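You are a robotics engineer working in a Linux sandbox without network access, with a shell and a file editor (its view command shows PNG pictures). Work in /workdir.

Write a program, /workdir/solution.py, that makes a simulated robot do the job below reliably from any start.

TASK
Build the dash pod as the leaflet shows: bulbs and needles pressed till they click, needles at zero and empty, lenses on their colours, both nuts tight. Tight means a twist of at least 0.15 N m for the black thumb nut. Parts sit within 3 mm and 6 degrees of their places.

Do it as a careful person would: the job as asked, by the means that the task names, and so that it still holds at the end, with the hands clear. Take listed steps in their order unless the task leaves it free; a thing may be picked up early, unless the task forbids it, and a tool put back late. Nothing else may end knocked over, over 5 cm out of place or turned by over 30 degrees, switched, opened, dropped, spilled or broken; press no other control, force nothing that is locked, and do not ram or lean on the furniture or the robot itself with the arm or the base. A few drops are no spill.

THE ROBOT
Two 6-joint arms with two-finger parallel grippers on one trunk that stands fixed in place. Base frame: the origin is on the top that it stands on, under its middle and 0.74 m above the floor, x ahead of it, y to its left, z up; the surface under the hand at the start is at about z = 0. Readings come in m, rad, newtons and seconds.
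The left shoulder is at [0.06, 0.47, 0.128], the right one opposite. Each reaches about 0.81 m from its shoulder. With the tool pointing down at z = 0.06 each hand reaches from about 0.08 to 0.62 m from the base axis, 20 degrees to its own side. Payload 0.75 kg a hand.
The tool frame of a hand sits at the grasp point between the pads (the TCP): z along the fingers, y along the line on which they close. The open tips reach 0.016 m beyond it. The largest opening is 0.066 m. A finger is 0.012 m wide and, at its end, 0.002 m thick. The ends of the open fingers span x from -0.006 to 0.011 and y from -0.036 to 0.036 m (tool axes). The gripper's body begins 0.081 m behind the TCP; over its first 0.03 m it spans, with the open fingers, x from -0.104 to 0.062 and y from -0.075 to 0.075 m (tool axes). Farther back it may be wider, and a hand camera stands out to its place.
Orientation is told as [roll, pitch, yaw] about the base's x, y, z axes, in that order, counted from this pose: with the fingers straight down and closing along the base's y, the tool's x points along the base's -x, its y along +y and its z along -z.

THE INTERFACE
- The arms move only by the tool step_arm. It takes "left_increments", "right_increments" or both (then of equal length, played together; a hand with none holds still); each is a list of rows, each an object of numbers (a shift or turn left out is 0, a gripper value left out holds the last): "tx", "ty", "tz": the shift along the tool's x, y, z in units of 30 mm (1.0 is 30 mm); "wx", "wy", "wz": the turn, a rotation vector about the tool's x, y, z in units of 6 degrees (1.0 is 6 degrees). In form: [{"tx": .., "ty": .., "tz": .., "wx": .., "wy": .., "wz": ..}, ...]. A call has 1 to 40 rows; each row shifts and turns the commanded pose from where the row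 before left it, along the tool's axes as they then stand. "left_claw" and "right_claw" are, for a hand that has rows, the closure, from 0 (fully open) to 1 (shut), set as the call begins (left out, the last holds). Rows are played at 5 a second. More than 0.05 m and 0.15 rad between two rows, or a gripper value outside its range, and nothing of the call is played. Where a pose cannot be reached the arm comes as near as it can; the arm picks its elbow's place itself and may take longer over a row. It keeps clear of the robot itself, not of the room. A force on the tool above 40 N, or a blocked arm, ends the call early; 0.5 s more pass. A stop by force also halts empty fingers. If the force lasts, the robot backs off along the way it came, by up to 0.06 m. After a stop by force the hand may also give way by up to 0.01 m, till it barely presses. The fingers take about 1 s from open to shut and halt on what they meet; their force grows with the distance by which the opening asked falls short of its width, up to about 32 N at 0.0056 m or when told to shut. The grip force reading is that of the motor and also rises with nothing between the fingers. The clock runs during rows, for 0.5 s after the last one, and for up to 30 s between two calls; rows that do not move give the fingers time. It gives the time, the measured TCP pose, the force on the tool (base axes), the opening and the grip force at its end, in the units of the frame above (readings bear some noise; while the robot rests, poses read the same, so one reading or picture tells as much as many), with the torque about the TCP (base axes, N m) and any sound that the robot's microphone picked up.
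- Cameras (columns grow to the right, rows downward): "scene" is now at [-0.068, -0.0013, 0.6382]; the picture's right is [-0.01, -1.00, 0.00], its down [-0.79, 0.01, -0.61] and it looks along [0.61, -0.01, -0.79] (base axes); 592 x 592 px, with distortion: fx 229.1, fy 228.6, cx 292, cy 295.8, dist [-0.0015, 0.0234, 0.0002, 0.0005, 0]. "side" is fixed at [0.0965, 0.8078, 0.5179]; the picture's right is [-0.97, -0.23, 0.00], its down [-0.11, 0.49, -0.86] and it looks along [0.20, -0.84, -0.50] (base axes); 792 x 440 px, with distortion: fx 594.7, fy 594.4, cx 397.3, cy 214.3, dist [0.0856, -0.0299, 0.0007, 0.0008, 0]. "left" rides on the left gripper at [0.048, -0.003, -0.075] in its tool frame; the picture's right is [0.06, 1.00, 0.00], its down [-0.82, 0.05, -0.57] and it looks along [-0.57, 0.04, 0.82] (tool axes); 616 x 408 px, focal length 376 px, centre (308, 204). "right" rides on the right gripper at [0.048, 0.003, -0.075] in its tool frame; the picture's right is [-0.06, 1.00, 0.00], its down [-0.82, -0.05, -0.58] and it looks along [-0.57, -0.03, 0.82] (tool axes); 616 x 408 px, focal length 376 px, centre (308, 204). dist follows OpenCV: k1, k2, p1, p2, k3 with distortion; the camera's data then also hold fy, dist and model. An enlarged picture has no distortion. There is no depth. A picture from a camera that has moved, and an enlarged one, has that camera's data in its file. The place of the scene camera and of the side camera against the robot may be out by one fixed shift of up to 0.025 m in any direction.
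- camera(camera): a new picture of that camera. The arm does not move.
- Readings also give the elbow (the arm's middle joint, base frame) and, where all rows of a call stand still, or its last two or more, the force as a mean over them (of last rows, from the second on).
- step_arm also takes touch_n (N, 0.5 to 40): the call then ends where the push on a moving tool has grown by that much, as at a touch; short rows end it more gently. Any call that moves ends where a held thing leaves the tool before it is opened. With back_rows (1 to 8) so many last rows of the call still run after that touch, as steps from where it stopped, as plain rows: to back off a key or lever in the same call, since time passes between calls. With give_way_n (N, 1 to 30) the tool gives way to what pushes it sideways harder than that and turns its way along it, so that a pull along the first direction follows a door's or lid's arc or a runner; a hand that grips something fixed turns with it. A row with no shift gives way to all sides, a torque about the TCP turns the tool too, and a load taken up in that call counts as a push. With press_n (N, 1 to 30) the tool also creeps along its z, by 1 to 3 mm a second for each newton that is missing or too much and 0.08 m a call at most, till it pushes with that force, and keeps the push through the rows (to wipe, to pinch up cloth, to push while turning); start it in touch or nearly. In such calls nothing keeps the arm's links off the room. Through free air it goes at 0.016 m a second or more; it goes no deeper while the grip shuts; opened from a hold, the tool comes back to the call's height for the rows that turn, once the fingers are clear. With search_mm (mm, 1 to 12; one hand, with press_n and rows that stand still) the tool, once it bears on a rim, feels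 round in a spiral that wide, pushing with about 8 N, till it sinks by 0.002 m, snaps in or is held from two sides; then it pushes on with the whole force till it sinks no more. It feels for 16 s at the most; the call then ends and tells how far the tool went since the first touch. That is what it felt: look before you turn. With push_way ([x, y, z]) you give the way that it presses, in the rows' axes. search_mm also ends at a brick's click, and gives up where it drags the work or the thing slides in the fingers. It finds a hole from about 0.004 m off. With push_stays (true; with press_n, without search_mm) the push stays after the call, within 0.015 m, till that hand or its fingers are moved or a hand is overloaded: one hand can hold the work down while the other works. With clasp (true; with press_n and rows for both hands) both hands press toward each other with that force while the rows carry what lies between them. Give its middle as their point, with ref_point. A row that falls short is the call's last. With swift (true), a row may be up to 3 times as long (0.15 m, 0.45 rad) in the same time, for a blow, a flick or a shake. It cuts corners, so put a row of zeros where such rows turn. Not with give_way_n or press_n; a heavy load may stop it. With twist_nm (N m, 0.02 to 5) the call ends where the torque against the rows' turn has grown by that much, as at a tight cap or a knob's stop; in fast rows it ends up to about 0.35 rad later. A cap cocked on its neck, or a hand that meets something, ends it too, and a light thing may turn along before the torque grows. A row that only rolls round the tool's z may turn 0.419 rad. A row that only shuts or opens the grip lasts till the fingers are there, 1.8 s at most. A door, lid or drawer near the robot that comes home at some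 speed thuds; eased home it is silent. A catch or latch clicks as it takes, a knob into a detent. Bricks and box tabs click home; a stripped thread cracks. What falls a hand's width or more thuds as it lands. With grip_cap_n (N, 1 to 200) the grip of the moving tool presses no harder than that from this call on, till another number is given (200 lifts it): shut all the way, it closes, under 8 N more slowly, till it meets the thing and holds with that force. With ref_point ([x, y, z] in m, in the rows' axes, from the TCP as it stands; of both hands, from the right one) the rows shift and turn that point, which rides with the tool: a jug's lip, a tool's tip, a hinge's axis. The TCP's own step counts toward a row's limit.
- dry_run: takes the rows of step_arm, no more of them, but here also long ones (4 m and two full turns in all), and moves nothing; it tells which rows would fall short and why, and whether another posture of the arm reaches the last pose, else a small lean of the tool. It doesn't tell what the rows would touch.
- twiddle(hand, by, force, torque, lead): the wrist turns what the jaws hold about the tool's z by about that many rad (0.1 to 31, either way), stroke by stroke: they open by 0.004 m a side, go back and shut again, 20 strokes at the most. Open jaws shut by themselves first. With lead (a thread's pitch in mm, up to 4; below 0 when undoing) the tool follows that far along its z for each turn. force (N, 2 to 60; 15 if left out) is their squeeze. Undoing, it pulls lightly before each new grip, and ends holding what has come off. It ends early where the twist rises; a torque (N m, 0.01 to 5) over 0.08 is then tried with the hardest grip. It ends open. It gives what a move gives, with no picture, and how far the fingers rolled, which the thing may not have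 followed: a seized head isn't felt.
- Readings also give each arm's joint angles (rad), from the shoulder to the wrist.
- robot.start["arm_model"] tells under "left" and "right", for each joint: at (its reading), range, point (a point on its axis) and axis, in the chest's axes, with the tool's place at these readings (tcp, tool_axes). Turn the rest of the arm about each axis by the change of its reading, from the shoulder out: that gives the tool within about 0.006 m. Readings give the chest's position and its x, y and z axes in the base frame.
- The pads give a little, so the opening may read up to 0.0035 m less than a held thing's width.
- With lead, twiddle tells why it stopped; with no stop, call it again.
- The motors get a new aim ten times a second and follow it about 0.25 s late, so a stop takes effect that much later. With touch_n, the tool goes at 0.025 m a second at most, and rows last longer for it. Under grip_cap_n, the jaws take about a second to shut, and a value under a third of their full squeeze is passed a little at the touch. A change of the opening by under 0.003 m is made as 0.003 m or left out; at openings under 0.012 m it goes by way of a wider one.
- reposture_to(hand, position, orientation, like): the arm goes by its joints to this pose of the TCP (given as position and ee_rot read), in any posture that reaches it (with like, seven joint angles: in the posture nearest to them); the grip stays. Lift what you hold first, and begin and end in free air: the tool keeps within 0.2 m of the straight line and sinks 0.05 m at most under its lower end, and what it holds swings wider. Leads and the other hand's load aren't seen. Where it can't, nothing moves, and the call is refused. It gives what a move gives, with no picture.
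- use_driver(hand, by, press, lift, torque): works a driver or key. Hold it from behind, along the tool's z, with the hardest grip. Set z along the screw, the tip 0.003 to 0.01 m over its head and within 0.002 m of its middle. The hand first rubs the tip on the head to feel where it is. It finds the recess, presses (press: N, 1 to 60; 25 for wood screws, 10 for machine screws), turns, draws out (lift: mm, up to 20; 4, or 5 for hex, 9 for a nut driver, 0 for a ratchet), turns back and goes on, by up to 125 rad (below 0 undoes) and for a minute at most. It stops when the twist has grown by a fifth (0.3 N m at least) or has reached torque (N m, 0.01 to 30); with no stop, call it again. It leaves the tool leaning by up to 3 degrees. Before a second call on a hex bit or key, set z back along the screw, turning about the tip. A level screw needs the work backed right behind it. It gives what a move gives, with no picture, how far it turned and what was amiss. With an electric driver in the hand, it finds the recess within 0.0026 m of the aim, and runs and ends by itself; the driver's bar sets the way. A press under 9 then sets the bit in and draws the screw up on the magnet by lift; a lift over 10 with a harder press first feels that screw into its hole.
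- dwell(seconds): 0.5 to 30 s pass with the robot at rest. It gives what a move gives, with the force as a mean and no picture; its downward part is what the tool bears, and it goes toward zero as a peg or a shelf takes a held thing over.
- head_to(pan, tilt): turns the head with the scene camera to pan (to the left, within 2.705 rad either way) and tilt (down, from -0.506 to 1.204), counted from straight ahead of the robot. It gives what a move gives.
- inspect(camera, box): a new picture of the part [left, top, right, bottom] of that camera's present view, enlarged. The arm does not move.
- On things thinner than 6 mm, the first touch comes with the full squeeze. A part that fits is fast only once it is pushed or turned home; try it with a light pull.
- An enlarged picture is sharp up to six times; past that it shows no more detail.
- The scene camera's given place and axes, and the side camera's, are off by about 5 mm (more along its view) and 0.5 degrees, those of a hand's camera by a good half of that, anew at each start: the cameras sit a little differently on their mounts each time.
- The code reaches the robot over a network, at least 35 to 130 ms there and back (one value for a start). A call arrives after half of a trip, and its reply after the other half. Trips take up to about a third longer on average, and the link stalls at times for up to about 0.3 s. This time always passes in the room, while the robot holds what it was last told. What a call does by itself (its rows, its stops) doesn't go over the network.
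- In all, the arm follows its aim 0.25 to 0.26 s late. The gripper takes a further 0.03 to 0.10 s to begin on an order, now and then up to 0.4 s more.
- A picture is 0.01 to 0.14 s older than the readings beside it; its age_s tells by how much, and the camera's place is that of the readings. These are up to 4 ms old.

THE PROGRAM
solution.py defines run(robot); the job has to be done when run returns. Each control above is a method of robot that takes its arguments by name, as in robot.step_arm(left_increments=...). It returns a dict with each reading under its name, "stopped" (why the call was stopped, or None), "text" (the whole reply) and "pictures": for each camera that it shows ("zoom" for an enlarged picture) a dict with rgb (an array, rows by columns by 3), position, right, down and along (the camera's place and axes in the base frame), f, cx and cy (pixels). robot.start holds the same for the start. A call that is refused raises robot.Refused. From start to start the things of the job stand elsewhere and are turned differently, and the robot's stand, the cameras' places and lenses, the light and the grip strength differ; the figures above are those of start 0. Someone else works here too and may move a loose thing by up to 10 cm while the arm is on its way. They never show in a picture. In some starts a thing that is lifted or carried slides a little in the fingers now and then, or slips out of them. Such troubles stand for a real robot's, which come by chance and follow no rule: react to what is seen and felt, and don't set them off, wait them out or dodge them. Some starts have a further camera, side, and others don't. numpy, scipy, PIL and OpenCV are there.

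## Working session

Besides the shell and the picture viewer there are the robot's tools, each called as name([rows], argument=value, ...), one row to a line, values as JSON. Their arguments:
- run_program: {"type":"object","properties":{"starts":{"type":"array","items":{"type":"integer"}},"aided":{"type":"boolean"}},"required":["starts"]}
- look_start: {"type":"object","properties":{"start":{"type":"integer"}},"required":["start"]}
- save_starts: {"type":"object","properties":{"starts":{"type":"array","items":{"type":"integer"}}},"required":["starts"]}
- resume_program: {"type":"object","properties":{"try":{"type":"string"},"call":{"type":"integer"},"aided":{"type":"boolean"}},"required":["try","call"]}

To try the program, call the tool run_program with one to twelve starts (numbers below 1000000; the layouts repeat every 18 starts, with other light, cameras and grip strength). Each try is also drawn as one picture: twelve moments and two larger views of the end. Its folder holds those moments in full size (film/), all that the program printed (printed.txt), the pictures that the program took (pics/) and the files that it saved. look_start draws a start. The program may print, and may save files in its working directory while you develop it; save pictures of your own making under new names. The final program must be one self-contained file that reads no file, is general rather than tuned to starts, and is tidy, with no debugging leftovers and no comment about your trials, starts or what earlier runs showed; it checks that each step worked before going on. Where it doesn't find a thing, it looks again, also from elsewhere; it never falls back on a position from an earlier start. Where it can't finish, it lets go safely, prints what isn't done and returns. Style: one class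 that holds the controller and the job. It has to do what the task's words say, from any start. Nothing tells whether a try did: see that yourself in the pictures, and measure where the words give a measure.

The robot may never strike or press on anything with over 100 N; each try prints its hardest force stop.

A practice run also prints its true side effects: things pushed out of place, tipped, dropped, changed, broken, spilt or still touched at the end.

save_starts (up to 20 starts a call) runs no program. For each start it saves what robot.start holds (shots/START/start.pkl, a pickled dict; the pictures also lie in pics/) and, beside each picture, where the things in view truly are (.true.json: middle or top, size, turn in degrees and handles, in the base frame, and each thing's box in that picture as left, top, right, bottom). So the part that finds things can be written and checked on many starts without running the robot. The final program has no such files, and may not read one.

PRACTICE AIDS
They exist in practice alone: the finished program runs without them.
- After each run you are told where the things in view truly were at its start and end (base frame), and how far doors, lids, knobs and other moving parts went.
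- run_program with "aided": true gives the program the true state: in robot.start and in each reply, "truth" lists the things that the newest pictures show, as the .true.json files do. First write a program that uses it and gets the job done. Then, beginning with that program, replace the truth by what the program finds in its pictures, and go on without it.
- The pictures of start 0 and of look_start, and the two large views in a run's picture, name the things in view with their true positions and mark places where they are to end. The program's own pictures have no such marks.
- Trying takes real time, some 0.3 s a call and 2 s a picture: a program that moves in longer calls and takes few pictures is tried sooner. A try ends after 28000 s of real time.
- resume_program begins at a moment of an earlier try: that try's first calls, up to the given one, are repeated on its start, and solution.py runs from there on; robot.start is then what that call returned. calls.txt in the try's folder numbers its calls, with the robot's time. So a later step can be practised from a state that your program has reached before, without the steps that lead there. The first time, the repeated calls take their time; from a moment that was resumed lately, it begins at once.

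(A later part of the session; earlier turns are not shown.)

```bash
cd /workdir && sed -n 1040,1480p solution.py
```

```text
    def fitted(pose):
        return fit_part(views, kind, pose, heights, spread, reaches)

    def ranked(fits):
        gain = max([100] + [fit.gain for fit in colour_fits(views, kind, fits, heights)])
        return sorted(fits, key=lambda fit: (0.06 * unrest_of(kind, fit.pose[None], heights)[0]
                                             - 1.6 * fit.edges - fit.gain / gain))

    reaches = np.maximum(kind.size * np.array([0.07, 0.045, 0.03, 0.015]), (2.0, 1.5, 1.0, 0.8))
    spread = spread_along(np.eye(4), kind.size * np.array([0.08, 0.08, 0.02]), (0.05, 0.05, 0.15))
    dial, uneven = 'print' in [patch.colour for patch in kind.spots], over_pod(shift(*point))
    guesses = [shift(x, y, RACK_FLOOR) for x, y in RACK_HOLES
               if kind.name == 'bulb' and np.hypot(x - point[0], y - point[1]) < 20]
    for view in views:
        poses = rough_poses(view, tumbled(kind) if uneven else kind, point)
        poses += [flipped(kind, pose) for pose in poses if (kind.even or dial) and abs(pose[2, 2]) < 0.1]
        poses = [lay_down(view, kind, pose, heights) for pose in poses]
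        guesses += [turn_to_fit(views, kind, fitted(pose).pose) for pose in poses] if dial else poses
    if not guesses:
        return None
    best = ranked([fitted(guess) for guess in guesses])
    dice, middle = np.random.default_rng(0), shift(*kind.middle)
    for _ in range(2):
        if uneven and 0.5 < best[0].share + best[0].colour < 1.3:
            guesses = [nudge(fit.pose @ middle, dice.normal(0, [0.04 * kind.size] * 3 + [1.5 * kind.sway] * 3))
                       for fit in best[:6] * 5]
            best = ranked(best[:6] + [fitted(guess @ inverse(middle)) for guess in guesses])
    return ranked(best[:1] + [fitted(lay_down(views[0], kind, fit.pose, heights)) for fit in best[:3]])[0]


def refit(views, kind, pose, heights):
    """The fit of a part that is thought to lie at a pose, but may be at another height or in another attitude."""
    spread = spread_along(np.eye(4), (3, 3, 1), (kind.sway, kind.sway, 0.15))
    fit = fit_near(views, kind, pose, heights, spread, 0.97)
    if min(fit.share, fit.last) < 0.6:
        found = seek_at(views, kind, carry(pose, kind.middle[None])[0], heights)
        guesses = [found.pose] if found and found.good else []
        if over_pod(pose) or not (fit.there or guesses):
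            guesses += [triangulate(views, kind, guess, heights) for guess in [pose, flipped(kind, pose)] + guesses]
        others = [fit_near(views, kind, guess, heights, spread, 0.97) for guess in guesses]
        others = [other for other in others if other.colour > 0 and other.share > fit.share + 0.12]
        fit = max(others, key=lambda other: other.share, default=fit)
    return fit


def hide_part(view, kind, pose):
    for piece in kind.pieces:
        cover_up(view, carry(pose, piece.corners), 1.2 * view.f / np.linalg.norm(pose[:3, 3] - view.pose[:3, 3]))


def in_work_area(view):
    """Which pixels of a view look at the part of the table that the hands can get at."""
    rows, columns = np.indices(view.covered.shape)
    lines = np.dstack([(np.dstack([columns, rows]) - view.centre) / view.f, np.ones(rows.shape)]) @ view.pose[:3, :3].T
    places = view.pose[:2, 3] + lines[..., :2] * (view.pose[2, 3] - 15) / np.maximum(-lines[..., 2:], 0.01)
    return np.all((places > WORK_AREA.min(0)) & (places < WORK_AREA.max(0)), -1)


def seek(view, kind, heights, count):
    """Looks through a view for up to so many parts of a kind; gives their fits, the best first."""
    scale = 8 / min(kind.size, 60) * view.pose[2, 3] / view.f
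    small = rescale(view, scale, (0, 0), np.array(view.covered.shape[::-1]) * scale)
    hints = np.max([sign_of(small, colour) for colour in kind.colours], 0).clip(0) * in_work_area(small)
    width = 0.25 * kind.size * small.f / view.pose[2, 3]
    hints, fits = cv2.GaussianBlur(hints, (0, 0), width) - cv2.GaussianBlur(hints, (0, 0), 2.5 * width), []
    view = altered(view, covered=view.covered.copy())
    for _ in range(2 * count + 3):
        pixel = np.array(np.unravel_index(hints.argmax(), hints.shape))[::-1]
        if hints.max() < 0.04 or sum(fit.share + fit.colour > 1.2 for fit in fits) >= count:
            break
        cv2.circle(hints, pixel.tolist(), int(2.2 * width), 0, -1)
        line = sight_line(small, pixel)
        point = view.pose[:3, 3] + line * (20 - view.pose[2, 3]) / min(line[2], -0.1)
        fit = seek_at([view], kind, point, heights)
        if fit and fit.good and unrest_of(kind, fit.pose[None], heights)[0] < 6 + 0.15 * kind.size:
            fits.append(fit)
            hide_part(view, kind, fit.pose)
    return sorted(fits, key=lambda fit: -fit.share - fit.colour)[:count]


def news(view, before):
    """A view of the pod in which all that has not changed since an earlier one is painted in a colour that no part has."""
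    corners = np.c_[box(-50, 70, -100, 100)[:4], np.full(4, WALL_TOP)]
    warp = cv2.getPerspectiveTransform(*(np.float32(project(each, corners)) for each in (before, view)))
    old = cv2.warpPerspective(before.image, warp, view.covered.shape[::-1], view.image.copy(), borderMode=cv2.BORDER_TRANSPARENT)
    new, old = (np.log(cv2.GaussianBlur(image, (0, 0), 0.8) + 20) for image in (view.image, old))
    changed = np.maximum(new - cv2.dilate(old, None), cv2.erode(old, None) - new).max(2) > 0.07
    pod = altered(view, covered=0 * view.covered)
    cover_up(pod, prism(box(-70, 90, -125, 125), BOARD_TOP, 80), 1)
    share = np.clip(4 * cv2.GaussianBlur(np.float32(changed), (0, 0), 3.0) - 0.5, 0, pod.covered > 0)[..., None]
    return altered(view, image=share * view.image + (1 - share) * np.float32(view.white * (0.9, 0.78, 0.6)))


def over_pod(pose):
    return abs(pose[0, 3] - 10) < 82 and abs(pose[1, 3]) < 126


def tumbled(kind):
    """A kind of part as it may lie on uneven ground."""
    rolls = range(0, 360, 60) if kind.turns else (0,)
    return kind if kind.name == 'cover' else altered(kind, rests=kind.rests + attitudes(range(20, 180, 20), 16, rolls))


def leaflet_points(across, up):
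    across, up = np.broadcast_arrays(across, up)
    return np.c_[up / LEAFLET_SLOPE, across, up]


def find_leaflet(view):
    """The pose of the middle of the leaflet's foot, found by the sheet being lighter than the table."""
    def border(inset):
        sides = [leaflet_points(way * (LEAFLET_HALF - inset), np.arange(8, 50, 4)) for way in (1, -1)]
        return np.vstack([leaflet_points(np.linspace(-200, 200, 21), 1.5 * inset)] + sides)

    grey = cv2.GaussianBlur(view.image.mean(2), (0, 0), 3)
    x, y, turn = (axis.ravel() for axis in np.meshgrid(np.arange(140, 230, 3), np.arange(-150, 151, 3),
                                                       np.arange(-0.1, 0.11, 0.025)))
    poses = (shift(x, y) @ spin('z', turn)).astype(np.float32)
    inner, outer = (sample(grey, project(view, carry(poses, border(inset)))).sum(1) for inset in (4, -4))
    return poses[(inner - outer).argmax()].astype(float)


def look_alikes(kind):
    """The solids in and beside the pod that have the colour of a kind of part."""
    solids = [prism(box(-132, -112, -61, 61), BOARD_TOP, BOARD_TOP + 0.5)] * ('white' in kind.colours)
    solids += [turned([(4.5, WALL_TOP), (4.5, STUD_TOP)], x, y) for x, y in STUDS]
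    solids += [turned([(12.8, POD_FLOOR)], *place) for place, colour in zip(SOCKETS, LENS_COLOURS) if colour in kind.colours]
    return solids + [turned([(8, POD_FLOOR), (8, SOCKET_TOP)], *place) for place in SOCKETS if 'black' in kind.colours]


def whole_pod(kind):
    label = prism(box(-132, -112, -61, 61), BOARD_TOP, BOARD_TOP + 0.5)
    return look_alikes(kind) + [prism(box(-59, 78, -113, 113), BOARD_TOP, WALL_TOP), label]


def hide_fixtures(view, base, leaflet):
    """Leaves out of a view what looks like a part but is none."""
    sheet = np.vstack([leaflet_points(np.array([-1, 1]) * (LEAFLET_HALF + 5), up) for up in (-6, 300)])
    for corners in [carry(leaflet, sheet)] + fixtures(base):
        cover_up(view, corners, view.f / 300)


# ---------------------------------------------------------------- the controller

class DashPodBuilder:
    """The controller and the job. A step that goes wrong raises RuntimeError, which leads to a fresh look and another try."""

    def __init__(self, robot):
        self.robot = robot
        self.arms = [Record(name=name, side=side, base=shift(-330.0), mount=None, white=None, held=None, aim=None, aim_q=None,
                            errors=np.zeros(30), doubt=np.diag(ERROR_SPREAD ** 2), seen_at=None)
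                     for name, side in (('left', 1), ('right', -1))]
        self.ground = self.heights = BENCH_HEIGHTS
        self.grown = widen(self.heights)
        self.scene, self.head, self.leaflet, self.pod_view = None, None, None, None
        self.dice, self.unrest, self.moves, self.shunned = np.random.default_rng(0), 0.0, 0, []
        self.parts = parts_list()
        self.take_in(robot.start)
        for arm in self.arms:
            arm.mount = inverse(arm.reading) @ given_pose(robot.start['pictures'][arm.name])

    # ------------------------------------------------------------ moving

    def take_in(self, reply):
        """Keeps the readings of a reply."""
        self.reply = reply
        for arm in self.arms:
            arm.reading = told_pose(reply[arm.name + '_position'], reply[arm.name + '_ee_rot'])
            q = np.delete(reply[arm.name + '_joint angles'], 2)
            scale = np.array([10, 10, 10, 1000, 1000, 1000])
            terms, miss = jacobian(arm.side, q) * scale[:, None], gap(forward(arm.side, q), arm.reading) * scale
            arm.q = q + np.linalg.solve(terms.T @ terms + 1e6 * np.eye(6), terms.T @ miss)
            arm.width = reply[arm.name + '_width'] * 1000
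            arm.torque = np.array(reply[arm.name + '_ft_torque'])
            arm.force = np.array(reply.get(arm.name + '_mean force') or reply[arm.name + '_ft_force'])
        self.listen(reply)

    def listen(self, reply):
        """A snap or a pop tells that the bulb or needle nearest to a hand has gone home or come loose."""
        sounds = reply.get('heard') or ''
        handled = [part for part in self.parts if part.kind.clicks and part.grip is not None]
        if handled and ('snap' in sounds or 'pop' in sounds):
            tips = np.array([self.tool(arm) @ PAD for arm in self.arms])[:, :3, 3]
            part = min(handled, key=lambda other: np.linalg.norm(tips - other.seat[:3, 3], axis=1).min())
            part.clicked, part.sounded = 'pop' not in sounds, True
            part.done &= part.clicked

    @staticmethod
    def tool(arm):
        return true_pose(arm, arm.q)

    def aim_here(self, arm):
        """Gives an arm a known commanded pose for the rows to count from: the one that holds it where it is."""
        arm.aim_q = aim_for(arm.side, arm.q, 0)
        aim = forward(arm.side, arm.aim_q) @ DOWN
        position, angles = (aim[:3, 3] / 1000).round(4), Rotation.from_matrix(aim[:3, :3]).as_euler('xyz').round(3)
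        arm.aim = told_pose(position, angles)
        with suppress(self.robot.Refused):
            self.take_in(self.robot.reposture_to(hand=arm.name, position=position.tolist(), orientation=angles.tolist(),
                                                 like=np.insert(arm.aim_q, 2, 0.0).tolist()))

    def play(self, arm, aims, **options):
        """Gives the joints these aims, one for each row; long steps get rows in between."""
        postures = [arm.aim_q]
        for q in aims:
            step = gap(forward(arm.side, postures[-1]), forward(arm.side, q))
            only_roll = np.array_equal(q[:5], postures[-1][:5])
            count = int(max(np.linalg.norm(step[:3]) / 44, np.linalg.norm(step[3:]) / (0.4 if only_roll else 0.135))) + 1
            postures += [*np.linspace(postures[-1], q, count + 1)[1:-1], q]
        for first in range(1, len(postures), 40):
            rows = []
            for q in postures[first:first + 40]:
                step = gap(np.eye(4), inverse(arm.aim) @ forward(arm.side, q))
                step = np.r_[step[:3].round(1), step[3:].round(3)] * (q is not arm.aim_q)
                arm.aim, arm.aim_q = arm.aim @ nudge(np.eye(4), step), q
                rows.append(row_of(step))
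            self.take_in(self.robot.step_arm(**{arm.name + '_increments': rows}, **options))
            if self.reply['stopped'] or any('out of reach' in key for key in self.reply):
                why = self.reply['stopped'] or 'out of reach'
                self.aim_here(arm)
                raise RuntimeError('the %s arm was stopped: %s' % (arm.name, why))

    def follow(self, arm, path, rest=1, **options):
        """Leads the joints through postures, each joint with its aim ahead by what it lags."""
        if not np.all(slack(path) > min(slack(arm.q), 0) - 0.05):
            raise RuntimeError('the %s arm cannot reach its goal' % arm.name)
        way, last, aims = np.zeros(6), arm.q, []
        for q in path:
            way = np.where(np.abs(q - last) > 0.0002, np.sign(q - last), way)
            aims += [aim_for(arm.side, posture, way) for posture in ([q] if aims else [last, q])]
            last = q
        self.play(arm, aims + aims[-1:] * rest, **options)
        if self.shortfall(arm, path[-1]) > 12 and np.linalg.norm(arm.force) < 7:
            self.aim_here(arm)
            raise RuntimeError('the %s arm falls short of its goal' % arm.name)

    @staticmethod
    def shortfall(arm, goal):
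        return np.linalg.norm(gap(arm.reading, forward(arm.side, goal))[:3])

    def glide(self, arm, goal, pace=8.0):
        """Takes the fingertips along a straight line, by up to `pace` mm in a row."""
        start = self.tool(arm) @ PAD
        step = gap(start, goal @ PAD)
        count = int(max(np.linalg.norm(step[:3]), 100 * np.linalg.norm(step[3:])) / pace) + 1
        shares = np.arange(1, count + 1) / count
        path = joints_for(arm, np.array([nudge(start, step * share) for share in shares]) @ inverse(PAD))
        self.follow(arm, path, touch_n=BUMP)

    def lift(self, arm, height):
        """Draws the tool up by a height, or as far as the arm gets."""
        path = joints_for(arm, raised(self.tool(arm), np.linspace(0, height, int(height / 7) + 2)[1:]))
        path = path[:np.cumprod(slack(path) > -0.03).sum()]
        if len(path):
            self.follow(arm, path, touch_n=BUMP)

    def roll(self, arm, angle, pace, rest=1):
        """Turns the hand about its own axis, clockwise as the arm sees it, by `pace` rad in a row."""
        angles = np.linspace(0, -arm.side * angle, int(abs(angle) / pace) + 2)[1:]
        aims = [arm.aim_q + (0, 0, 0, 0, 0, turn) for turn in angles]
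        self.play(arm, aims + aims[-1:] * rest)

    def dip(self, arm, goal, heights):
        """Leads the tool through these heights over a pose."""
        self.follow(arm, joints_for(arm, raised(goal, np.array(heights, float))), touch_n=BUMP)

    def settle(self, arm, goal, tolerance, point=PAD, tries=6, bias=(0.0, 0.0)):
        """Lowers the tool to a goal, each time with a better aim, till a point that rides on it is near enough."""
        bias, heights = np.r_[bias[:2], 0.0], np.arange(max(gap(goal, self.tool(arm))[2] - 2, 4), 0.5, -2.5)
        for attempt in range(tries):
            self.dip(arm, shift(*bias) @ goal, [*heights, 0])
            miss = gap(self.tool(arm) @ point, goal @ point)[:3]
            if np.linalg.norm(miss / tolerance) < 1 + 0.15 * attempt:
                break
            resting = arm.force[2] > 7
            if np.linalg.norm(miss[:2]) > 9 or (resting and miss[2] < (-4.2 if attempt else -9)):
                raise RuntimeError('something is in the way of the %s hand' % arm.name)
            bias += np.clip(0.4 * miss * (np.abs(miss / tolerance) > 0.5), (-1.5, -1.5, -1.5 + 1.2 * resting), 1.5)
            heights = np.arange(6 + max(-miss[2] - 2, 0), 1, -2)
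            heights = np.r_[heights[0], heights]
        return bias

    def route(self, arm, start, goal):
        """Postures from one to another on an arc that clears everything."""
        load = carry(arm.held.grip, arm.held.kind.skin) if arm.held else np.zeros((0, 3))
        time = np.linspace(0, 1, 161)[:, None]
        share = np.clip((time - 0.12) / 0.76, 0, 1)
        bulges = [(0, reach / 2 - lift, -reach, 0, reach / 2, 0)
                  for reach in (0, 0.2, 0.4) for lift in (0, 0.06, 0.12, 0.2, 0.32, 0.5)]
        for bulge in np.vstack([bulges, self.dice.normal((0, -0.1, -0.3, 0, 0, 0), (0.15, 0.15, 0.25, 0.2, 0.2, 0.4), (150, 6))]):
            path = start + (goal - start) * share ** 2 * (3 - 2 * share) + bulge * np.sqrt(np.abs(np.sin(np.pi * time)))
            if not np.all(slack(path) > min(slack(start), 0) - 0.05):
                continue
            tools = true_pose(arm, path)
            step = np.abs(gap(tools[:-1], tools[1:]))
            pace = np.maximum(np.linalg.norm(step[:, :3], axis=1) / 36, np.linalg.norm(step[:, 3:], axis=1) / 0.12)
            rows = np.r_[0, np.cumsum(np.maximum(pace, np.abs(np.diff(path, axis=0)).max(1) / 0.14))]
            checks = np.unique(np.searchsorted(rows, np.r_[np.arange(0, rows[-1], 0.3), rows[-1]]))
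            height, apart = aloft(self.grown, tools[checks], arm.width, load), berth(arm.side, path[checks], arm.width)
            ends = np.minimum(height[0] + 8 * rows[checks], height[-1] + 8 * (rows[-1] - rows[checks]))
            if np.all(height >= np.minimum(ends - 2, 18)) and apart.min() >= min(apart[0], apart[-1], 16) - 2:
                count = int(np.ceil(rows[-1])) + 2
                ease = np.cumsum(np.r_[0.5, np.ones(count - 2), 0.5]) / (count - 1) * rows[-1]
                return np.stack([np.interp(ease, rows, joint) for joint in path.T], -1)
        return None

    def travel(self, arm, goal):
        """Takes an arm through free air to a posture; the other arm gets out of its way first."""
        for other in self.arms:
            if other is not arm and not self.parked(other):
                self.park(other)
        self.swing(arm, goal)

    def swing(self, arm, goal):
        path = self.route(arm, arm.q, goal)
        if path is None:
            raise RuntimeError('the %s arm has no free way' % arm.name)
        self.follow(arm, path, rest=2)
        if self.shortfall(arm, goal) > 5:
            self.aim_here(arm)
            self.follow(arm, path[-1:], rest=2)

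    @staticmethod
    def parked(arm):
        return np.abs(arm.q - PARK)[:3].max() < 0.15

    def park(self, arm):
        if not self.parked(arm):
            self.swing(arm, PARK)

    def jaws(self, arm, width, rows=None, **options):
        rows = rows or 2 + int(abs(width - arm.width) / 14)
        self.play(arm, [arm.aim_q] * rows, **{arm.name + '_claw': float(np.clip(1 - width / 66, 0, 1))}, **options)

    # ------------------------------------------------------------ looking

    def snap(self, camera, box=None):
        """A picture from a camera, or an enlarged one of a part of its view."""
        if box is None:
            reply = self.robot.camera(camera=camera)
        else:
            reply = self.robot.inspect(camera=camera, box=[float(edge) for edge in box])
        self.listen(reply)
        return reply['pictures'][camera if box is None else 'zoom']

    def hand_view(self, arm, picture, q):
        tool = true_pose(arm, q)
        view = make_view(picture, tool @ arm.mount, arm.white)
        for finger in on_fingers(FINGER, arm.width):
            cover_up(view, carry(tool, finger), view.f / 100)
        return view

    def camera_terms(self, arm, q):
        """How the pose of a hand's camera changes with each error of its arm."""
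        camera, small = true_pose(arm, q) @ arm.mount, 1e-3 * ERROR_SPREAD + 1e-9
        moved = np.array([true_pose(arm, q, arm.errors + change) @ arm.mount for change in np.diag(small)])
        return camera, gap(camera, moved).T / small

    def forget_posture(self, arm, q):
        """What was left over in the last posture holds the less, the farther the arm has gone."""
        keep = 0.0 if arm.seen_at is None else np.exp(-np.linalg.norm(q - arm.seen_at) / 0.6)
        fade = np.r_[np.ones(24), np.full(6, keep)]
        arm.errors = arm.errors * fade
        arm.doubt = arm.doubt * np.outer(fade, fade) + np.diag(ERROR_SPREAD ** 2 * (1 - fade ** 2))
        arm.seen_at = q

    def learn_errors(self, arm, q, camera, information):
        self.forget_posture(arm, q)
        expected, terms = self.camera_terms(arm, q)
        noise = np.linalg.inv(information + np.diag([1e-4] * 3 + [10.0] * 3)) + np.diag([0.05] * 3 + [2e-4] * 3) ** 2
        arm.errors, arm.doubt = kalman(arm.errors, arm.doubt, terms, gap(expected, camera), noise)

    def locate(self, arm, picture, q):
        """Corrects the model of an arm by the edges of the bench in a picture from its hand."""
        self.forget_posture(arm, q)
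        view = self.hand_view(arm, picture, q)
        expected, terms = self.camera_terms(arm, q)
        doubt = np.sqrt(np.diag(terms @ arm.doubt @ terms.T))
        prior, reaches = np.diag(np.r_[1 + 2 * doubt[:3], 0.004 + 2 * doubt[3:]]) ** 2, (7, 5, 3, 2, 2)
        if arm.white is None and doubt[:3].max() > 1.5:
            found = search_bench(view, min(90, 20 + 4 * doubt[:3].max()), min(0.15, 3 * doubt[5]))
            view.pose, reaches = inverse(found) @ expected, (9, 7, 5, 4, 3, 2, 2)
            prior = prior + np.diag([15] * 3 + [0.05] * 3) ** 2
        view.share, information = fit_camera(view, BENCH_EDGES, self.heights, prior, reaches)
        view.sighting = (q, view.pose, information) if view.share > 0.4 else None
        if view.sighting:
            self.learn_errors(arm, *view.sighting)
        view.pose = true_pose(arm, q) @ arm.mount
        return view

    def look(self, arm):
        return self.locate(arm, self.snap(arm.name), arm.q)

    def lookouts(self, arm, target, distance, count=3000):
        """Postures, and their tool poses, from which a hand's camera faces a point."""
        dice = np.random.default_rng(0).uniform(size=(3, count))
        cameras = (shift(*target) @ spin('z', 2 * np.pi * dice[0]) @ spin('x', np.pi - (2 * dice[1] - 0.75) * 0.85)
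                   @ shift(z=-distance * (1 + 0.25 * dice[2])))
        tools = cameras @ inverse(arm.mount)
        q = joints_for(arm, tools)
        good = (slack(q) > 0.15) & (np.abs(q[:, 3]) < 2.2) & (tools[:, 2, 2] < -0.6)
        return q[good], tools[good]

    def calibrate(self, arm):
        """Learns where a hand's camera sits, and the errors of its arm, from views of the pod."""
        self.jaws(arm, 66)
        arm.errors, arm.doubt = np.zeros(30), np.diag(ERROR_SPREAD ** 2)
        q, tools = self.lookouts(arm, (0, 0, POD_FLOOR), 210)
        q = q[aloft(self.grown, tools, 66) > 55]
        chosen = [q[np.abs(q[:, 3:] - (0, 1.3, 1.0)).sum(1).argmin()]]
        for _ in range(6):
            apart = np.linalg.norm((q[:, None] - np.array(chosen)) * (3, 2, 2, 1.5, 1.5, 0.7), axis=2)
            chosen.append(q[apart.min(1).argmax()])
        shots = []
        for goal in sorted(chosen, key=lambda posture: posture[5]):
            self.travel(arm, goal)
            self.play(arm, [arm.aim_q] * 2)
            shots.append((self.snap(arm.name), arm.q))
        view = make_view(dict(shots[0][0], rgb=np.mean([picture['rgb'] for picture, _ in shots], 0)), arm.mount)
        prior = np.diag([6, 6, 6, 0.004, 0.004, 0.004]) ** 2
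        share, _ = fit_camera(view, finger_edges(arm.width), None, prior, (36, 24, 16, 10, 6, 3, 2, 2))
        arm.mount = view.pose
        views = [self.locate(arm, *shot) for shot in shots]
        views = [view if view.sighting else self.locate(arm, *shot) for view, shot in zip(views, shots)]
        views = [view for view in views if view.sighting]
        if share < 0.5 or len(views) < 4:
            raise RuntimeError('the %s hand could not be calibrated' % arm.name)
        arm.doubt = np.diag(ERROR_SPREAD ** 2)
        for view in views:
            self.learn_errors(arm, *view.sighting)
        arm.white = np.median([floor_colour(view) for view in views], 0)

    def scene_view(self, low, high):
        """An enlarged picture from the head of the part of the bench between two corners."""
        corners = np.array([(x, y, z) for x in (low[0], high[0]) for y in (low[1], high[1]) for z in (0, 50)])
        pixels = project(self.scene, corners)
        middle, half = (pixels.min(0) + pixels.max(0)) / 2, np.ptp(pixels, axis=0).max() / 2
        limit = np.array(self.scene.covered.shape[::-1])
        middle = np.clip(middle, half, limit - half)
        return make_view(self.snap('scene', np.r_[middle - half, middle + half]), self.scene.pose, self.scene.white)
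```

```bash
cd /workdir && sed -n 1480,1778p solution.py; grep -v "self.note" src/75_nut.py
```

```text
    def hide_arms(self, view):
        """Leaves out of a view from the head what the arms hide."""
        for arm in self.arms:
            for points in HAND_BODY + on_fingers(FINGER, arm.width) + on_fingers(FINGER_ROOT, arm.width):
                cover_up(view, carry(self.tool(arm), points), 3)
            joints = carry(arm.base, np.array([link[:3, 3] for link in links(arm.side, arm.q)]))
            for a, b in zip(joints[1:4], joints[2:5]):
                cover_up(view, np.vstack([end + box_skin((-40,) * 3, (40,) * 3, 80) for end in (a, b)]), 3)
        return view

    def overview(self, pose):
        """A sharp view from the head of what lies round a pose."""
        view = self.hide_arms(self.scene_view(pose[:2, 3] - 135, pose[:2, 3] + 135))
        fit_camera(view, BENCH_EDGES, self.heights, np.diag([0.3] * 3 + [0.0003] * 3) ** 2, (3, 2))
        return view

    def panorama(self):
        """One sharp picture from the head of the whole work area, pieced together from enlarged ones."""
        zoom, tile, size = 5.5, 106, np.array(self.scene.covered.shape[::-1])
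        pixels = project(self.scene, prism(WORK_AREA, 0, 40))
        low, high = np.clip(pixels.min(0), 0, size - tile), np.clip(pixels.max(0), tile, size)
        centre, shape = zoom * (self.scene.centre - low), tuple((zoom * (high - low)).astype(int).tolist())
        image = np.zeros((*shape[::-1], 3), np.uint8)
        lefts, tops = (np.linspace(a, b - tile, int(np.ceil((b - a - 4) / (tile - 4)))) for a, b in zip(low, high))
        for left in lefts:
            for top in tops:
                picture = self.snap('scene', (left, top, left + tile, top + tile))
                scale = zoom * self.scene.f / picture['f']
                offset = centre - scale * (np.array([picture['cx'], picture['cy']]) - 0.5)
                cv2.warpAffine(np.asarray(picture['rgb'], np.uint8), np.c_[scale * np.eye(2), offset], shape, image,
                               borderMode=cv2.BORDER_TRANSPARENT)
        whole = {'rgb': image, 'f': zoom * self.scene.f, 'cx': centre[0] + 0.5, 'cy': centre[1] + 0.5}
        view = self.hide_arms(make_view(whole, self.scene.pose, self.scene.white))
        view.covered |= cv2.dilate(np.uint8(image.max(2) == 0), np.ones((7, 7), np.uint8))
        prior = np.diag([4.0] * 3 + [0.004] * 3) ** 2
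        view.share, _ = fit_camera(view, BENCH_EDGES, self.heights, prior, (9, 5, 3, 2, 2))
        self.scene.pose = view.pose
        return view

    def place_robot(self, base):
        """Corrects a guess of where the robot stands by where the head sees its feet."""
        moves, prior = [], np.diag([25, 25, 0.01, 1e-5, 1e-5, 1e-5]) ** 2
        for arm in self.arms:
            edges = foot_edges(arm.side)
            corners = carry(base, edges[:, :3])
            view = self.scene_view(corners.min(0) - 35, corners.max(0) + 35)
            guess, fits = inverse(base) @ view.pose, []
            for start in np.vstack([(0, 0), ring(0, 0, 20, 8)[1:]]):
                view.pose = shift(*start) @ guess
                share, _ = fit_camera(view, edges, None, prior, (50, 34, 22, 12, 6, 3))
                fits.append((share, gap(view.pose, guess)[:2]))
            share, move = max(fits, key=lambda fit: fit[0])
            moves += [move] * int(share > 0.5)
        if moves:
            base = base @ shift(*np.mean(moves, 0)) @ spin('z', (moves[-1][0] - moves[0][0]) / 940)
        for arm in self.arms:
            arm.base = base

    def find_bench(self):
        """Finds the bench with the head's camera; gives the pose of the robot's base as that camera has it."""
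        picture = self.snap('scene')
        given = given_pose(picture)
        self.scene = make_view(picture, shift(x=-320.0) @ given)
        view = self.scene_view((-200, -260), (200, 260))
        self.scene.pose = inverse(search_bench(view, 170, 0.2)) @ view.pose
        for half, spread in ((360, 20.0), (150, 8.0)):
            view = self.scene_view((-140, -half), (140, half))
            prior = np.diag([spread] * 3 + [spread / 1000] * 3) ** 2
            share, _ = fit_camera(view, BENCH_EDGES, self.heights, prior, (9, 7, 5, 3, 2, 2))
            self.scene.pose = view.pose
        if share < 0.3:
            if self.head is None:
                self.take_in(self.robot.head_to(pan=self.dice.uniform(-0.2, 0.2), tilt=self.dice.uniform(0.85, 1.05)))
            raise RuntimeError('the pod is not to be seen')
        self.scene.white = floor_colour(view)
        return self.scene.pose @ inverse(given)

    def map_ground(self):
        self.leaflet = find_leaflet(self.scene_view((130, -340), (240, 340)))
        self.ground = surroundings(self.arms[0].base, self.leaflet)
        self.remap()

    def follow_board(self):
        """Moves the robot in the bench frame if the head has seen that the board has slid on the table."""
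        slide = np.eye(4) if self.head is None else flat(self.scene.pose @ inverse(self.head))
        self.head = self.scene.pose
        if np.linalg.norm(gap(np.eye(4), slide) * (1, 1, 0, 0, 0, 200)) > 2:
            for arm in self.arms:
                arm.base, arm.errors[:6] = slide @ nudge(np.eye(4), arm.errors[:6]) @ arm.base, 0.0
                arm.doubt[[0, 1, 5], [0, 1, 5]] += np.square([1.0, 1.0, 0.003])
            self.map_ground()

    def lost(self):
        """The parts whose place is not known, the largest first."""
        held = [id(arm.held) for arm in self.arms]
        return sorted((part for part in self.parts if part.pose is None and id(part) not in held),
                      key=lambda part: -part.kind.size)

    def search(self, view, masks, shown=0):
        """Looks for the lost parts in a view, leaving out the solids that `masks` names and the known parts from `shown` on."""
        for kind in {part.kind.name: part.kind for part in self.lost()}.values():
            rest = altered(view, covered=view.covered.copy())
            hide_fixtures(rest, self.arms[0].base, self.leaflet)
            for corners in masks(kind):
                cover_up(rest, corners, 1)
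            for part in self.parts[shown:]:
                if part.pose is not None:
                    hide_part(rest, part.kind, part.pose)
            wanted = [part for part in self.lost() if part.kind is kind]
            for part, fit in zip(wanted, seek(rest, kind, self.heights, len(wanted))):
                part.pose = fit.pose

    def survey(self):
        """Finds out anew where all the loose parts lie."""
        for arm in self.arms:
            self.park(arm)
        view = self.panorama()
        if view.share < 0.25:
            self.find_bench()
            view = self.panorama()
        self.follow_board()
        for part in self.parts:
            part.pose = part.pose if part.done or part.clicked else None
        self.remap()
        part = self.next_part()
        if part.pose is None and part.grip is not None:
            part.pose = self.fit_seat([view], part)
        self.search(view, whole_pod)
        if self.lost() and self.pod_view:
            self.search(news(self.overview(np.eye(4)), self.pod_view), lambda kind: [], self.pod_view.shown)
        self.search(view, look_alikes)
        self.remap()

    def remember_pod(self):
        """Keeps a view of the pod as it is now, by which to tell later what has fallen into it."""
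        strays = [part for part in self.parts if not part.done and (part.pose is None or over_pod(part.pose))]
        if self.pod_view is None or not strays:
            self.pod_view = altered(self.overview(np.eye(4)), shown=sum(part.done for part in self.parts))

    def hunt(self, part):
        """Looks for a part that the head does not see with the cameras of the hands."""
        for x, y in LOOKOUTS:
            arm = self.arms[y < 0]
            q, tools = self.lookouts(arm, (x, y, BOARD_TOP), 230)
            free = aloft(self.grown, tools, arm.width) > 60
            if part.pose is None and free.any():
                self.travel(arm, q[free][(tools[free] @ arm.mount)[:, 2, 2].argmin()])
                view = self.look(arm)
                self.search(view, whole_pod)
                self.search(view, look_alikes)
                self.remap()
        if part.pose is None:
            raise RuntimeError('the %s is nowhere to be seen' % part.kind.name)

    # ------------------------------------------------------------ planning

    def remap(self, without=None):
        """Draws the height map anew, with every part that lies somewhere but one."""
        self.heights = self.ground.copy()
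        for part in self.parts:
            if part.pose is not None and part is not without:
                paint_part(self.heights, part.kind, part.pose)
        self.grown = widen(self.heights)

    def stance_costs(self, tools, width, least=0.05):
        """How ill each of these tool poses suits each arm; infinite where it cannot get there."""
        q = np.array([joints_for(arm, np.array([tools, shift(z=45.0) @ tools])) for arm in self.arms])
        spare = slack(q).min(1)
        costs = np.where(spare > least, 0.2 / np.maximum(spare, 0.05), np.inf) + 4 * (1 + tools[:, 2, 2])
        for tool in self.shunned:
            alike = (tools[:, :3, :3] * tool[:3, :3]).sum((1, 2)) - 3
            costs += 4 * np.exp(5 * alike) * (np.linalg.norm(tools[:, :3, 3] - tool[:3, 3], axis=1) < 45)
        alive = np.isfinite(costs).any(0)
        margin = room(self.grown, tools[alive], width)
        costs[:, alive] += np.where(margin > 0, 3 / np.maximum(margin, 1), np.inf)
        for arm, postures, row in zip(self.arms, q, costs):
            apart = berth(arm.side, postures[0, np.isfinite(row)], width)
            row[np.isfinite(row)] += np.where(apart > -5, np.maximum(WIDE_BERTH - apart, 0) / 8, np.inf)
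        return costs

    def permitted(self, arm, tool):
        """Whether the robot, which keeps clear of itself, would let a hand come down to a pose with room to spare."""
        q = joints_for(arm, raised(tool, np.array([45.0, 20.0, -3.0])))
        if not np.isfinite(q).all() or berth(arm.side, q, 30).min() > WIDE_BERTH:
            return np.isfinite(q).all()
        descent = forward(arm.side, q)
        inward = shift(*4 * unit((60, 470 * arm.side) - descent[0, :2, 3]))
        way = forward(arm.side, np.linspace(arm.aim_q, q[0], 6)[1:-1] - (0, 0.3, 0, 0, 0, 0))
        poses = np.array([arm.aim, *way, *inward @ descent])
        rows = [row_of(step) for step in gap(np.eye(4), inverse(poses[:-1]) @ poses[1:])]
        return 'fall short' not in self.robot.dry_run(**{arm.name + '_increments': rows})['text']

    def cheapest(self, costs, tools):
        """The arm, the index and the cost of the cheapest of some tool poses that the robot permits."""
        for _ in range(40):
            side, *index = np.unravel_index(costs.argmin(), costs.shape)
            arm, tool = self.arms[side], tools[tuple(index)]
            if not np.isfinite(costs.min()) or self.permitted(arm, tool):
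                return arm, tuple(index), costs.min()
            costs[side, (tools[..., :3, :3] * tool[:3, :3]).sum((-1, -2)) > 2.985] = np.inf
        return arm, tuple(index), np.inf

    def grasp_costs(self, kind, pose, wanted=True):
        """The cost of each grasp of a part at a pose: by arm, turn and variant."""
        tools = pose @ kind.grasps
        roll = np.abs(tools[..., 2, 1])
        alive = np.isfinite(kind.grasp_costs) & (tools[..., 2, 2] < -0.5) & (roll < 0.5) & wanted
        costs = np.full((2, *alive.shape), np.inf)
        for chosen, width in ((alive & ~by_ends(kind.grasps), kind.width), (alive & by_ends(kind.grasps), kind.length)):
            costs[:, chosen] = self.stance_costs(tools[chosen], opening(width)) + (kind.grasp_costs / 2 + 6 * roll)[chosen]
        return costs

    def onward_costs(self, part):
        """What each grasp costs from there on: at the part's seat, or else by way of a new grasp."""
        kind, lean = part.kind, np.abs(lean_of(part.kind.grasps))
        costs = self.grasp_costs(kind, part.seat, (lean < 0.01) | (kind.name != 'nut'))
        costs = costs.min(1, keepdims=True) if kind.round else costs
        blade_down = ('needle' in kind.name) & (kind.grasps[..., 0, 2] > -0.55)
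        return np.minimum(costs, np.select([by_ends(kind.grasps), lean < 0.95, blade_down, lean < 2.5], [80, 20, 60, 40], 60))

    def best_grasp(self, part, pose, onward, wanted=True):
        """The arm and the grasp with which to take a part up from a pose, and what they cost."""
        costs = (self.grasp_costs(part.kind, pose, wanted) + onward
                 + self.dice.uniform(0, self.unrest, part.kind.grasp_costs.shape))
        arm, index, cost = self.cheapest(costs, pose @ part.kind.grasps)
        return arm, part.kind.grasps[index], cost

    def best_rake(self, part, width):
        """The arm, and where its hand goes down, for one finger to draw a part into the open along the tool's -y."""
        skin = carry(part.pose, part.kind.skin)
        low, high = skin.min(0), skin.max(0)
        x, y, turn, lean = self.dice.uniform((*low[:2] - 6, 0, -0.7), (*high[:2] + 6, 2 * np.pi, 0.7), (12000, 4)).T
        tools = shift(x, y, low[2] + 4) @ spin('z', turn) @ spin('y', lean) @ DOWN @ shift(-PAD_MIDDLE, -width / 2, -TIP)
        swept = np.abs(carry(inverse(tools), skin) - (PAD_MIDDLE, width / 2 - 4, 0)) < (4, 4, TIP - 1)
        tools = tools[swept.all(2).sum(1) > 2]
        self.remap()
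        costs = 3 * self.stance_costs(tools, width)
        self.remap(part)
        drawn = skin - RAKE * tools[:, None, :3, 1]
        costs += 20 * (height_at(self.grown[8], drawn) > low[2] + 2).mean(1)
        costs += 20 * (height_at(self.heights, drawn) < low[2] - 3).mean(1)
        costs += np.where(room(self.grown, tools @ shift(y=-RAKE), width) > 0, 0, np.inf)
        self.remap()
        arm, index, cost = self.cheapest(costs, tools)
        if not np.isfinite(cost):
            raise RuntimeError('no finger can get at the %s' % part.kind.name)
        return arm, tools[index]

    def seat_costs(self, arm, part, seats, heights, least):
        """How ill it suits a hand to let its part go in each of these seats, or at some heights over them."""
        tools = seats @ inverse(part.grip)
        return np.min([self.stance_costs(shift(z=height) @ tools, opening(part.width), least)[int(arm.side < 0)] + 3 * height
                       for height in heights], 0)

    def best_seat(self, arm, part):
        """The seat of a part, turned so as to suit the hand that holds it; None if that cannot get it there."""
        seats = part.seat @ spin('z', TURNS if part.kind.round else TURNS[:1])
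        costs = self.seat_costs(arm, part, seats, (0.0, 1.5), 0.04)
        if np.isfinite(costs).any() and (part.kind.name != 'nut' or part.grip[2, 2] < -0.995):
            return seats[costs.argmin()]
        return None

    def stations(self, part, lean):
        """Tool poses of a given lean in which the held part rests on a free piece of the board."""
        attitude = spin('y', np.clip(lean, *LEAN_LIMITS)) @ DOWN @ inverse(PAD)
        skin = carry(part.grip, part.kind.skin)
        fingers = carry(attitude, np.vstack(on_fingers(FINGER, 0.0)))
        low = min(carry(attitude, skin)[:, 2].min(), fingers[:, 2].min() - 0.8)
        x, y, turn = self.dice.uniform((-118, -325, 0), (90, 325, 2 * np.pi), (2500, 3)).T
        tools = shift(x, y, BOARD_TOP - low) @ spin('z', turn) @ attitude
        under = carry(tools, skin[::4])
        free = (height_at(self.grown[12], under).max(1) == BOARD_TOP) & (height_at(self.heights, under).min(1) == BOARD_TOP)
        return tools[free & ((np.abs(x + 80) < 20) | (np.abs(y) > 130))]

    def best_station(self, arm, part):
        """Where a hand can put its part down for a better grasp, and the lean it then swings to, if any."""
        kind, side = part.kind, int(arm.side < 0)
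        leans = wrap(lean_of(inverse(part.grip)) - np.radians([0, 90, -90, 180])) * ~by_ends(inverse(part.grip))
        excess = np.abs(leans - np.clip(leans, *LEAN_LIMITS))
        attitude = (np.maximum(excess, 0.25) + (kind.name == 'bulb', 0.01, 0.01, 0.02)).argmin()
        tools = self.stations(part, leans[attitude])
        costs = self.stance_costs(tools, opening(part.width))[side]
        if attitude in (1, 2) and excess[0] > 0.15:
            swing = PAD @ spin('y', LEAN_LIMITS[attitude - 1] - np.clip(leans[attitude], *LEAN_LIMITS)) @ inverse(PAD)
            costs += 2 * self.stance_costs(shift(z=3.0) @ tools @ swing, opening(part.width))[side]
            if np.isfinite(costs).any():
                return tools[costs.argmin()], True
        near = np.argsort(costs + np.linalg.norm(tools[:, :2, 3] - part.seat[:2, 3], axis=1) / 60)[:12]
        near, onward = near[np.isfinite(costs[near])], self.onward_costs(part)
        if not len(near):
            raise RuntimeError('there is no place to put the %s down' % kind.name)
        totals = [costs[i] + self.best_grasp(part, level(kind, tools[i] @ part.grip), onward)[2] for i in near]
        return tools[near[np.argmin(totals)]], False

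    # ------------------------------------------------------------ handling

    def measure(self, arm, part, far=None):
        """Measures anew a part that lies before a hand, and tells by how much it was off (mm).
    # ------------------------------------------------------------ the nuts

    @staticmethod
    def wound_back(arm, tools):
        """Which of these tool poses leaves the wrist free for a whole stroke."""
        return np.nan_to_num(np.abs(joints_for(arm, tools)[:, 5] - arm.side * STROKE / 2), nan=9.0).argmin()

    def start_nut(self, arm, part, seat):
        """Sets a nut on its stud and turns it till the thread holds it against a light pull."""
        tips = shift(z=THREAD) @ seat @ spin('z', FINE_TURNS)
        tip = tips[self.wound_back(arm, tips @ inverse(part.grip))]
        self.travel(arm, joints_for(arm, shift(z=24.0) @ tip @ inverse(part.grip)))
        self.check_grip(arm, part)
        for _ in range(3):
            self.glide(arm, shift(z=9.0) @ tip @ inverse(part.grip), 5)
            self.check_grip(arm, part)
            self.settle(arm, tip @ inverse(part.grip), (0.6, 0.6, 3), part.grip, 8)
            self.push(arm, tip @ inverse(part.grip), 3)
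            before = self.tool(arm)[2, 3]
            self.roll(arm, STROKE, 0.2)
            self.push(arm, self.tool(arm), -5)
            sunk = before - self.tool(arm)[2, 3]
            self.ease(arm)
            if sunk > -6:
                arm.held, part.pose, part.clicked = None, shift(z=THREAD - PITCH) @ part.seat, True
                return
            self.lift(arm, 9)
            self.roll(arm, -STROKE, 0.3)
        raise RuntimeError('the nut does not take the thread')

    def regrip_nut(self, arm, part):
        """Opens the hand, winds the wrist back and takes hold of the nut on its stud again."""
        tools = part.pose @ shift(z=6.5) @ spin('z', FINE_TURNS) @ DOWN @ shift(-0.7, 0.0, -TIP)
        tool = tools[self.wound_back(arm, tools)]
        self.jaws(arm, 33, rows=4)
        if np.linalg.norm(gap(self.tool(arm), tool)[:3]) < 10:
            self.roll(arm, arm.side * (arm.q[5] - joints_for(arm, tool)[5]), 0.39)
        else:
            self.travel(arm, joints_for(arm, shift(z=25.0) @ tool))
            self.look(arm)
            self.glide(arm, shift(z=8.0) @ tool, 5)
        if not self.look(arm).sighting:
            raise RuntimeError('the pod is not where it was')
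        self.settle(arm, tool, (1.0, 1.0, 1.5), tries=4)
        self.jaws(arm, 0, rows=5)
        if abs(arm.width - part.kind.width + 1.2) > 2.5:
            raise RuntimeError('the nut is not between the fingers')
        self.ease(arm)

    def feel_turn(self, arm, twists):
        """One stroke in small steps; says whether it ended because the twist had grown to that of a tight nut."""
        grown = 0.0
        while arm.side * arm.aim_q[5] > -STROKE / 2:
            self.roll(arm, 0.06 if grown > 0.1 else 0.2, 0.25, rest=0)
            before, grown = grown, arm.torque[2] - np.median(twists)
            if grown > TIGHT + 0.1 or min(before, grown) > TIGHT + 0.03:
                return True
            twists += [arm.torque[2]] * int(grown < 0.1)
        return False

    def tighten(self, part):
        """Runs a nut down its thread, stroke by stroke, till it is tight."""
        arm, twists = self.arms[int(part.seat[1, 3] < 0)], []
        arm = min(self.arms, key=lambda other: (self.parked(other), other is not arm))
        self.remap()
        for _ in range(12):
            self.regrip_nut(arm, part)
            left = part.pose[2, 3] - part.seat[2, 3]
            if left > 2 * PITCH:
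                self.roll(arm, STROKE, 0.3)
                twists.append(arm.torque[2])
            elif self.feel_turn(arm, twists or [arm.torque[2]]):
                part.pose = part.seat
                self.ease(arm)
                self.jaws(arm, 33, rows=4)
                self.lift(arm, 30)
                return self.check_seat(arm, part)
            part.pose = shift(z=max(left - PITCH * STROKE / (2 * np.pi), 0.0)) @ part.seat
            self.ease(arm)
        raise RuntimeError('the nut does not get tight')
```

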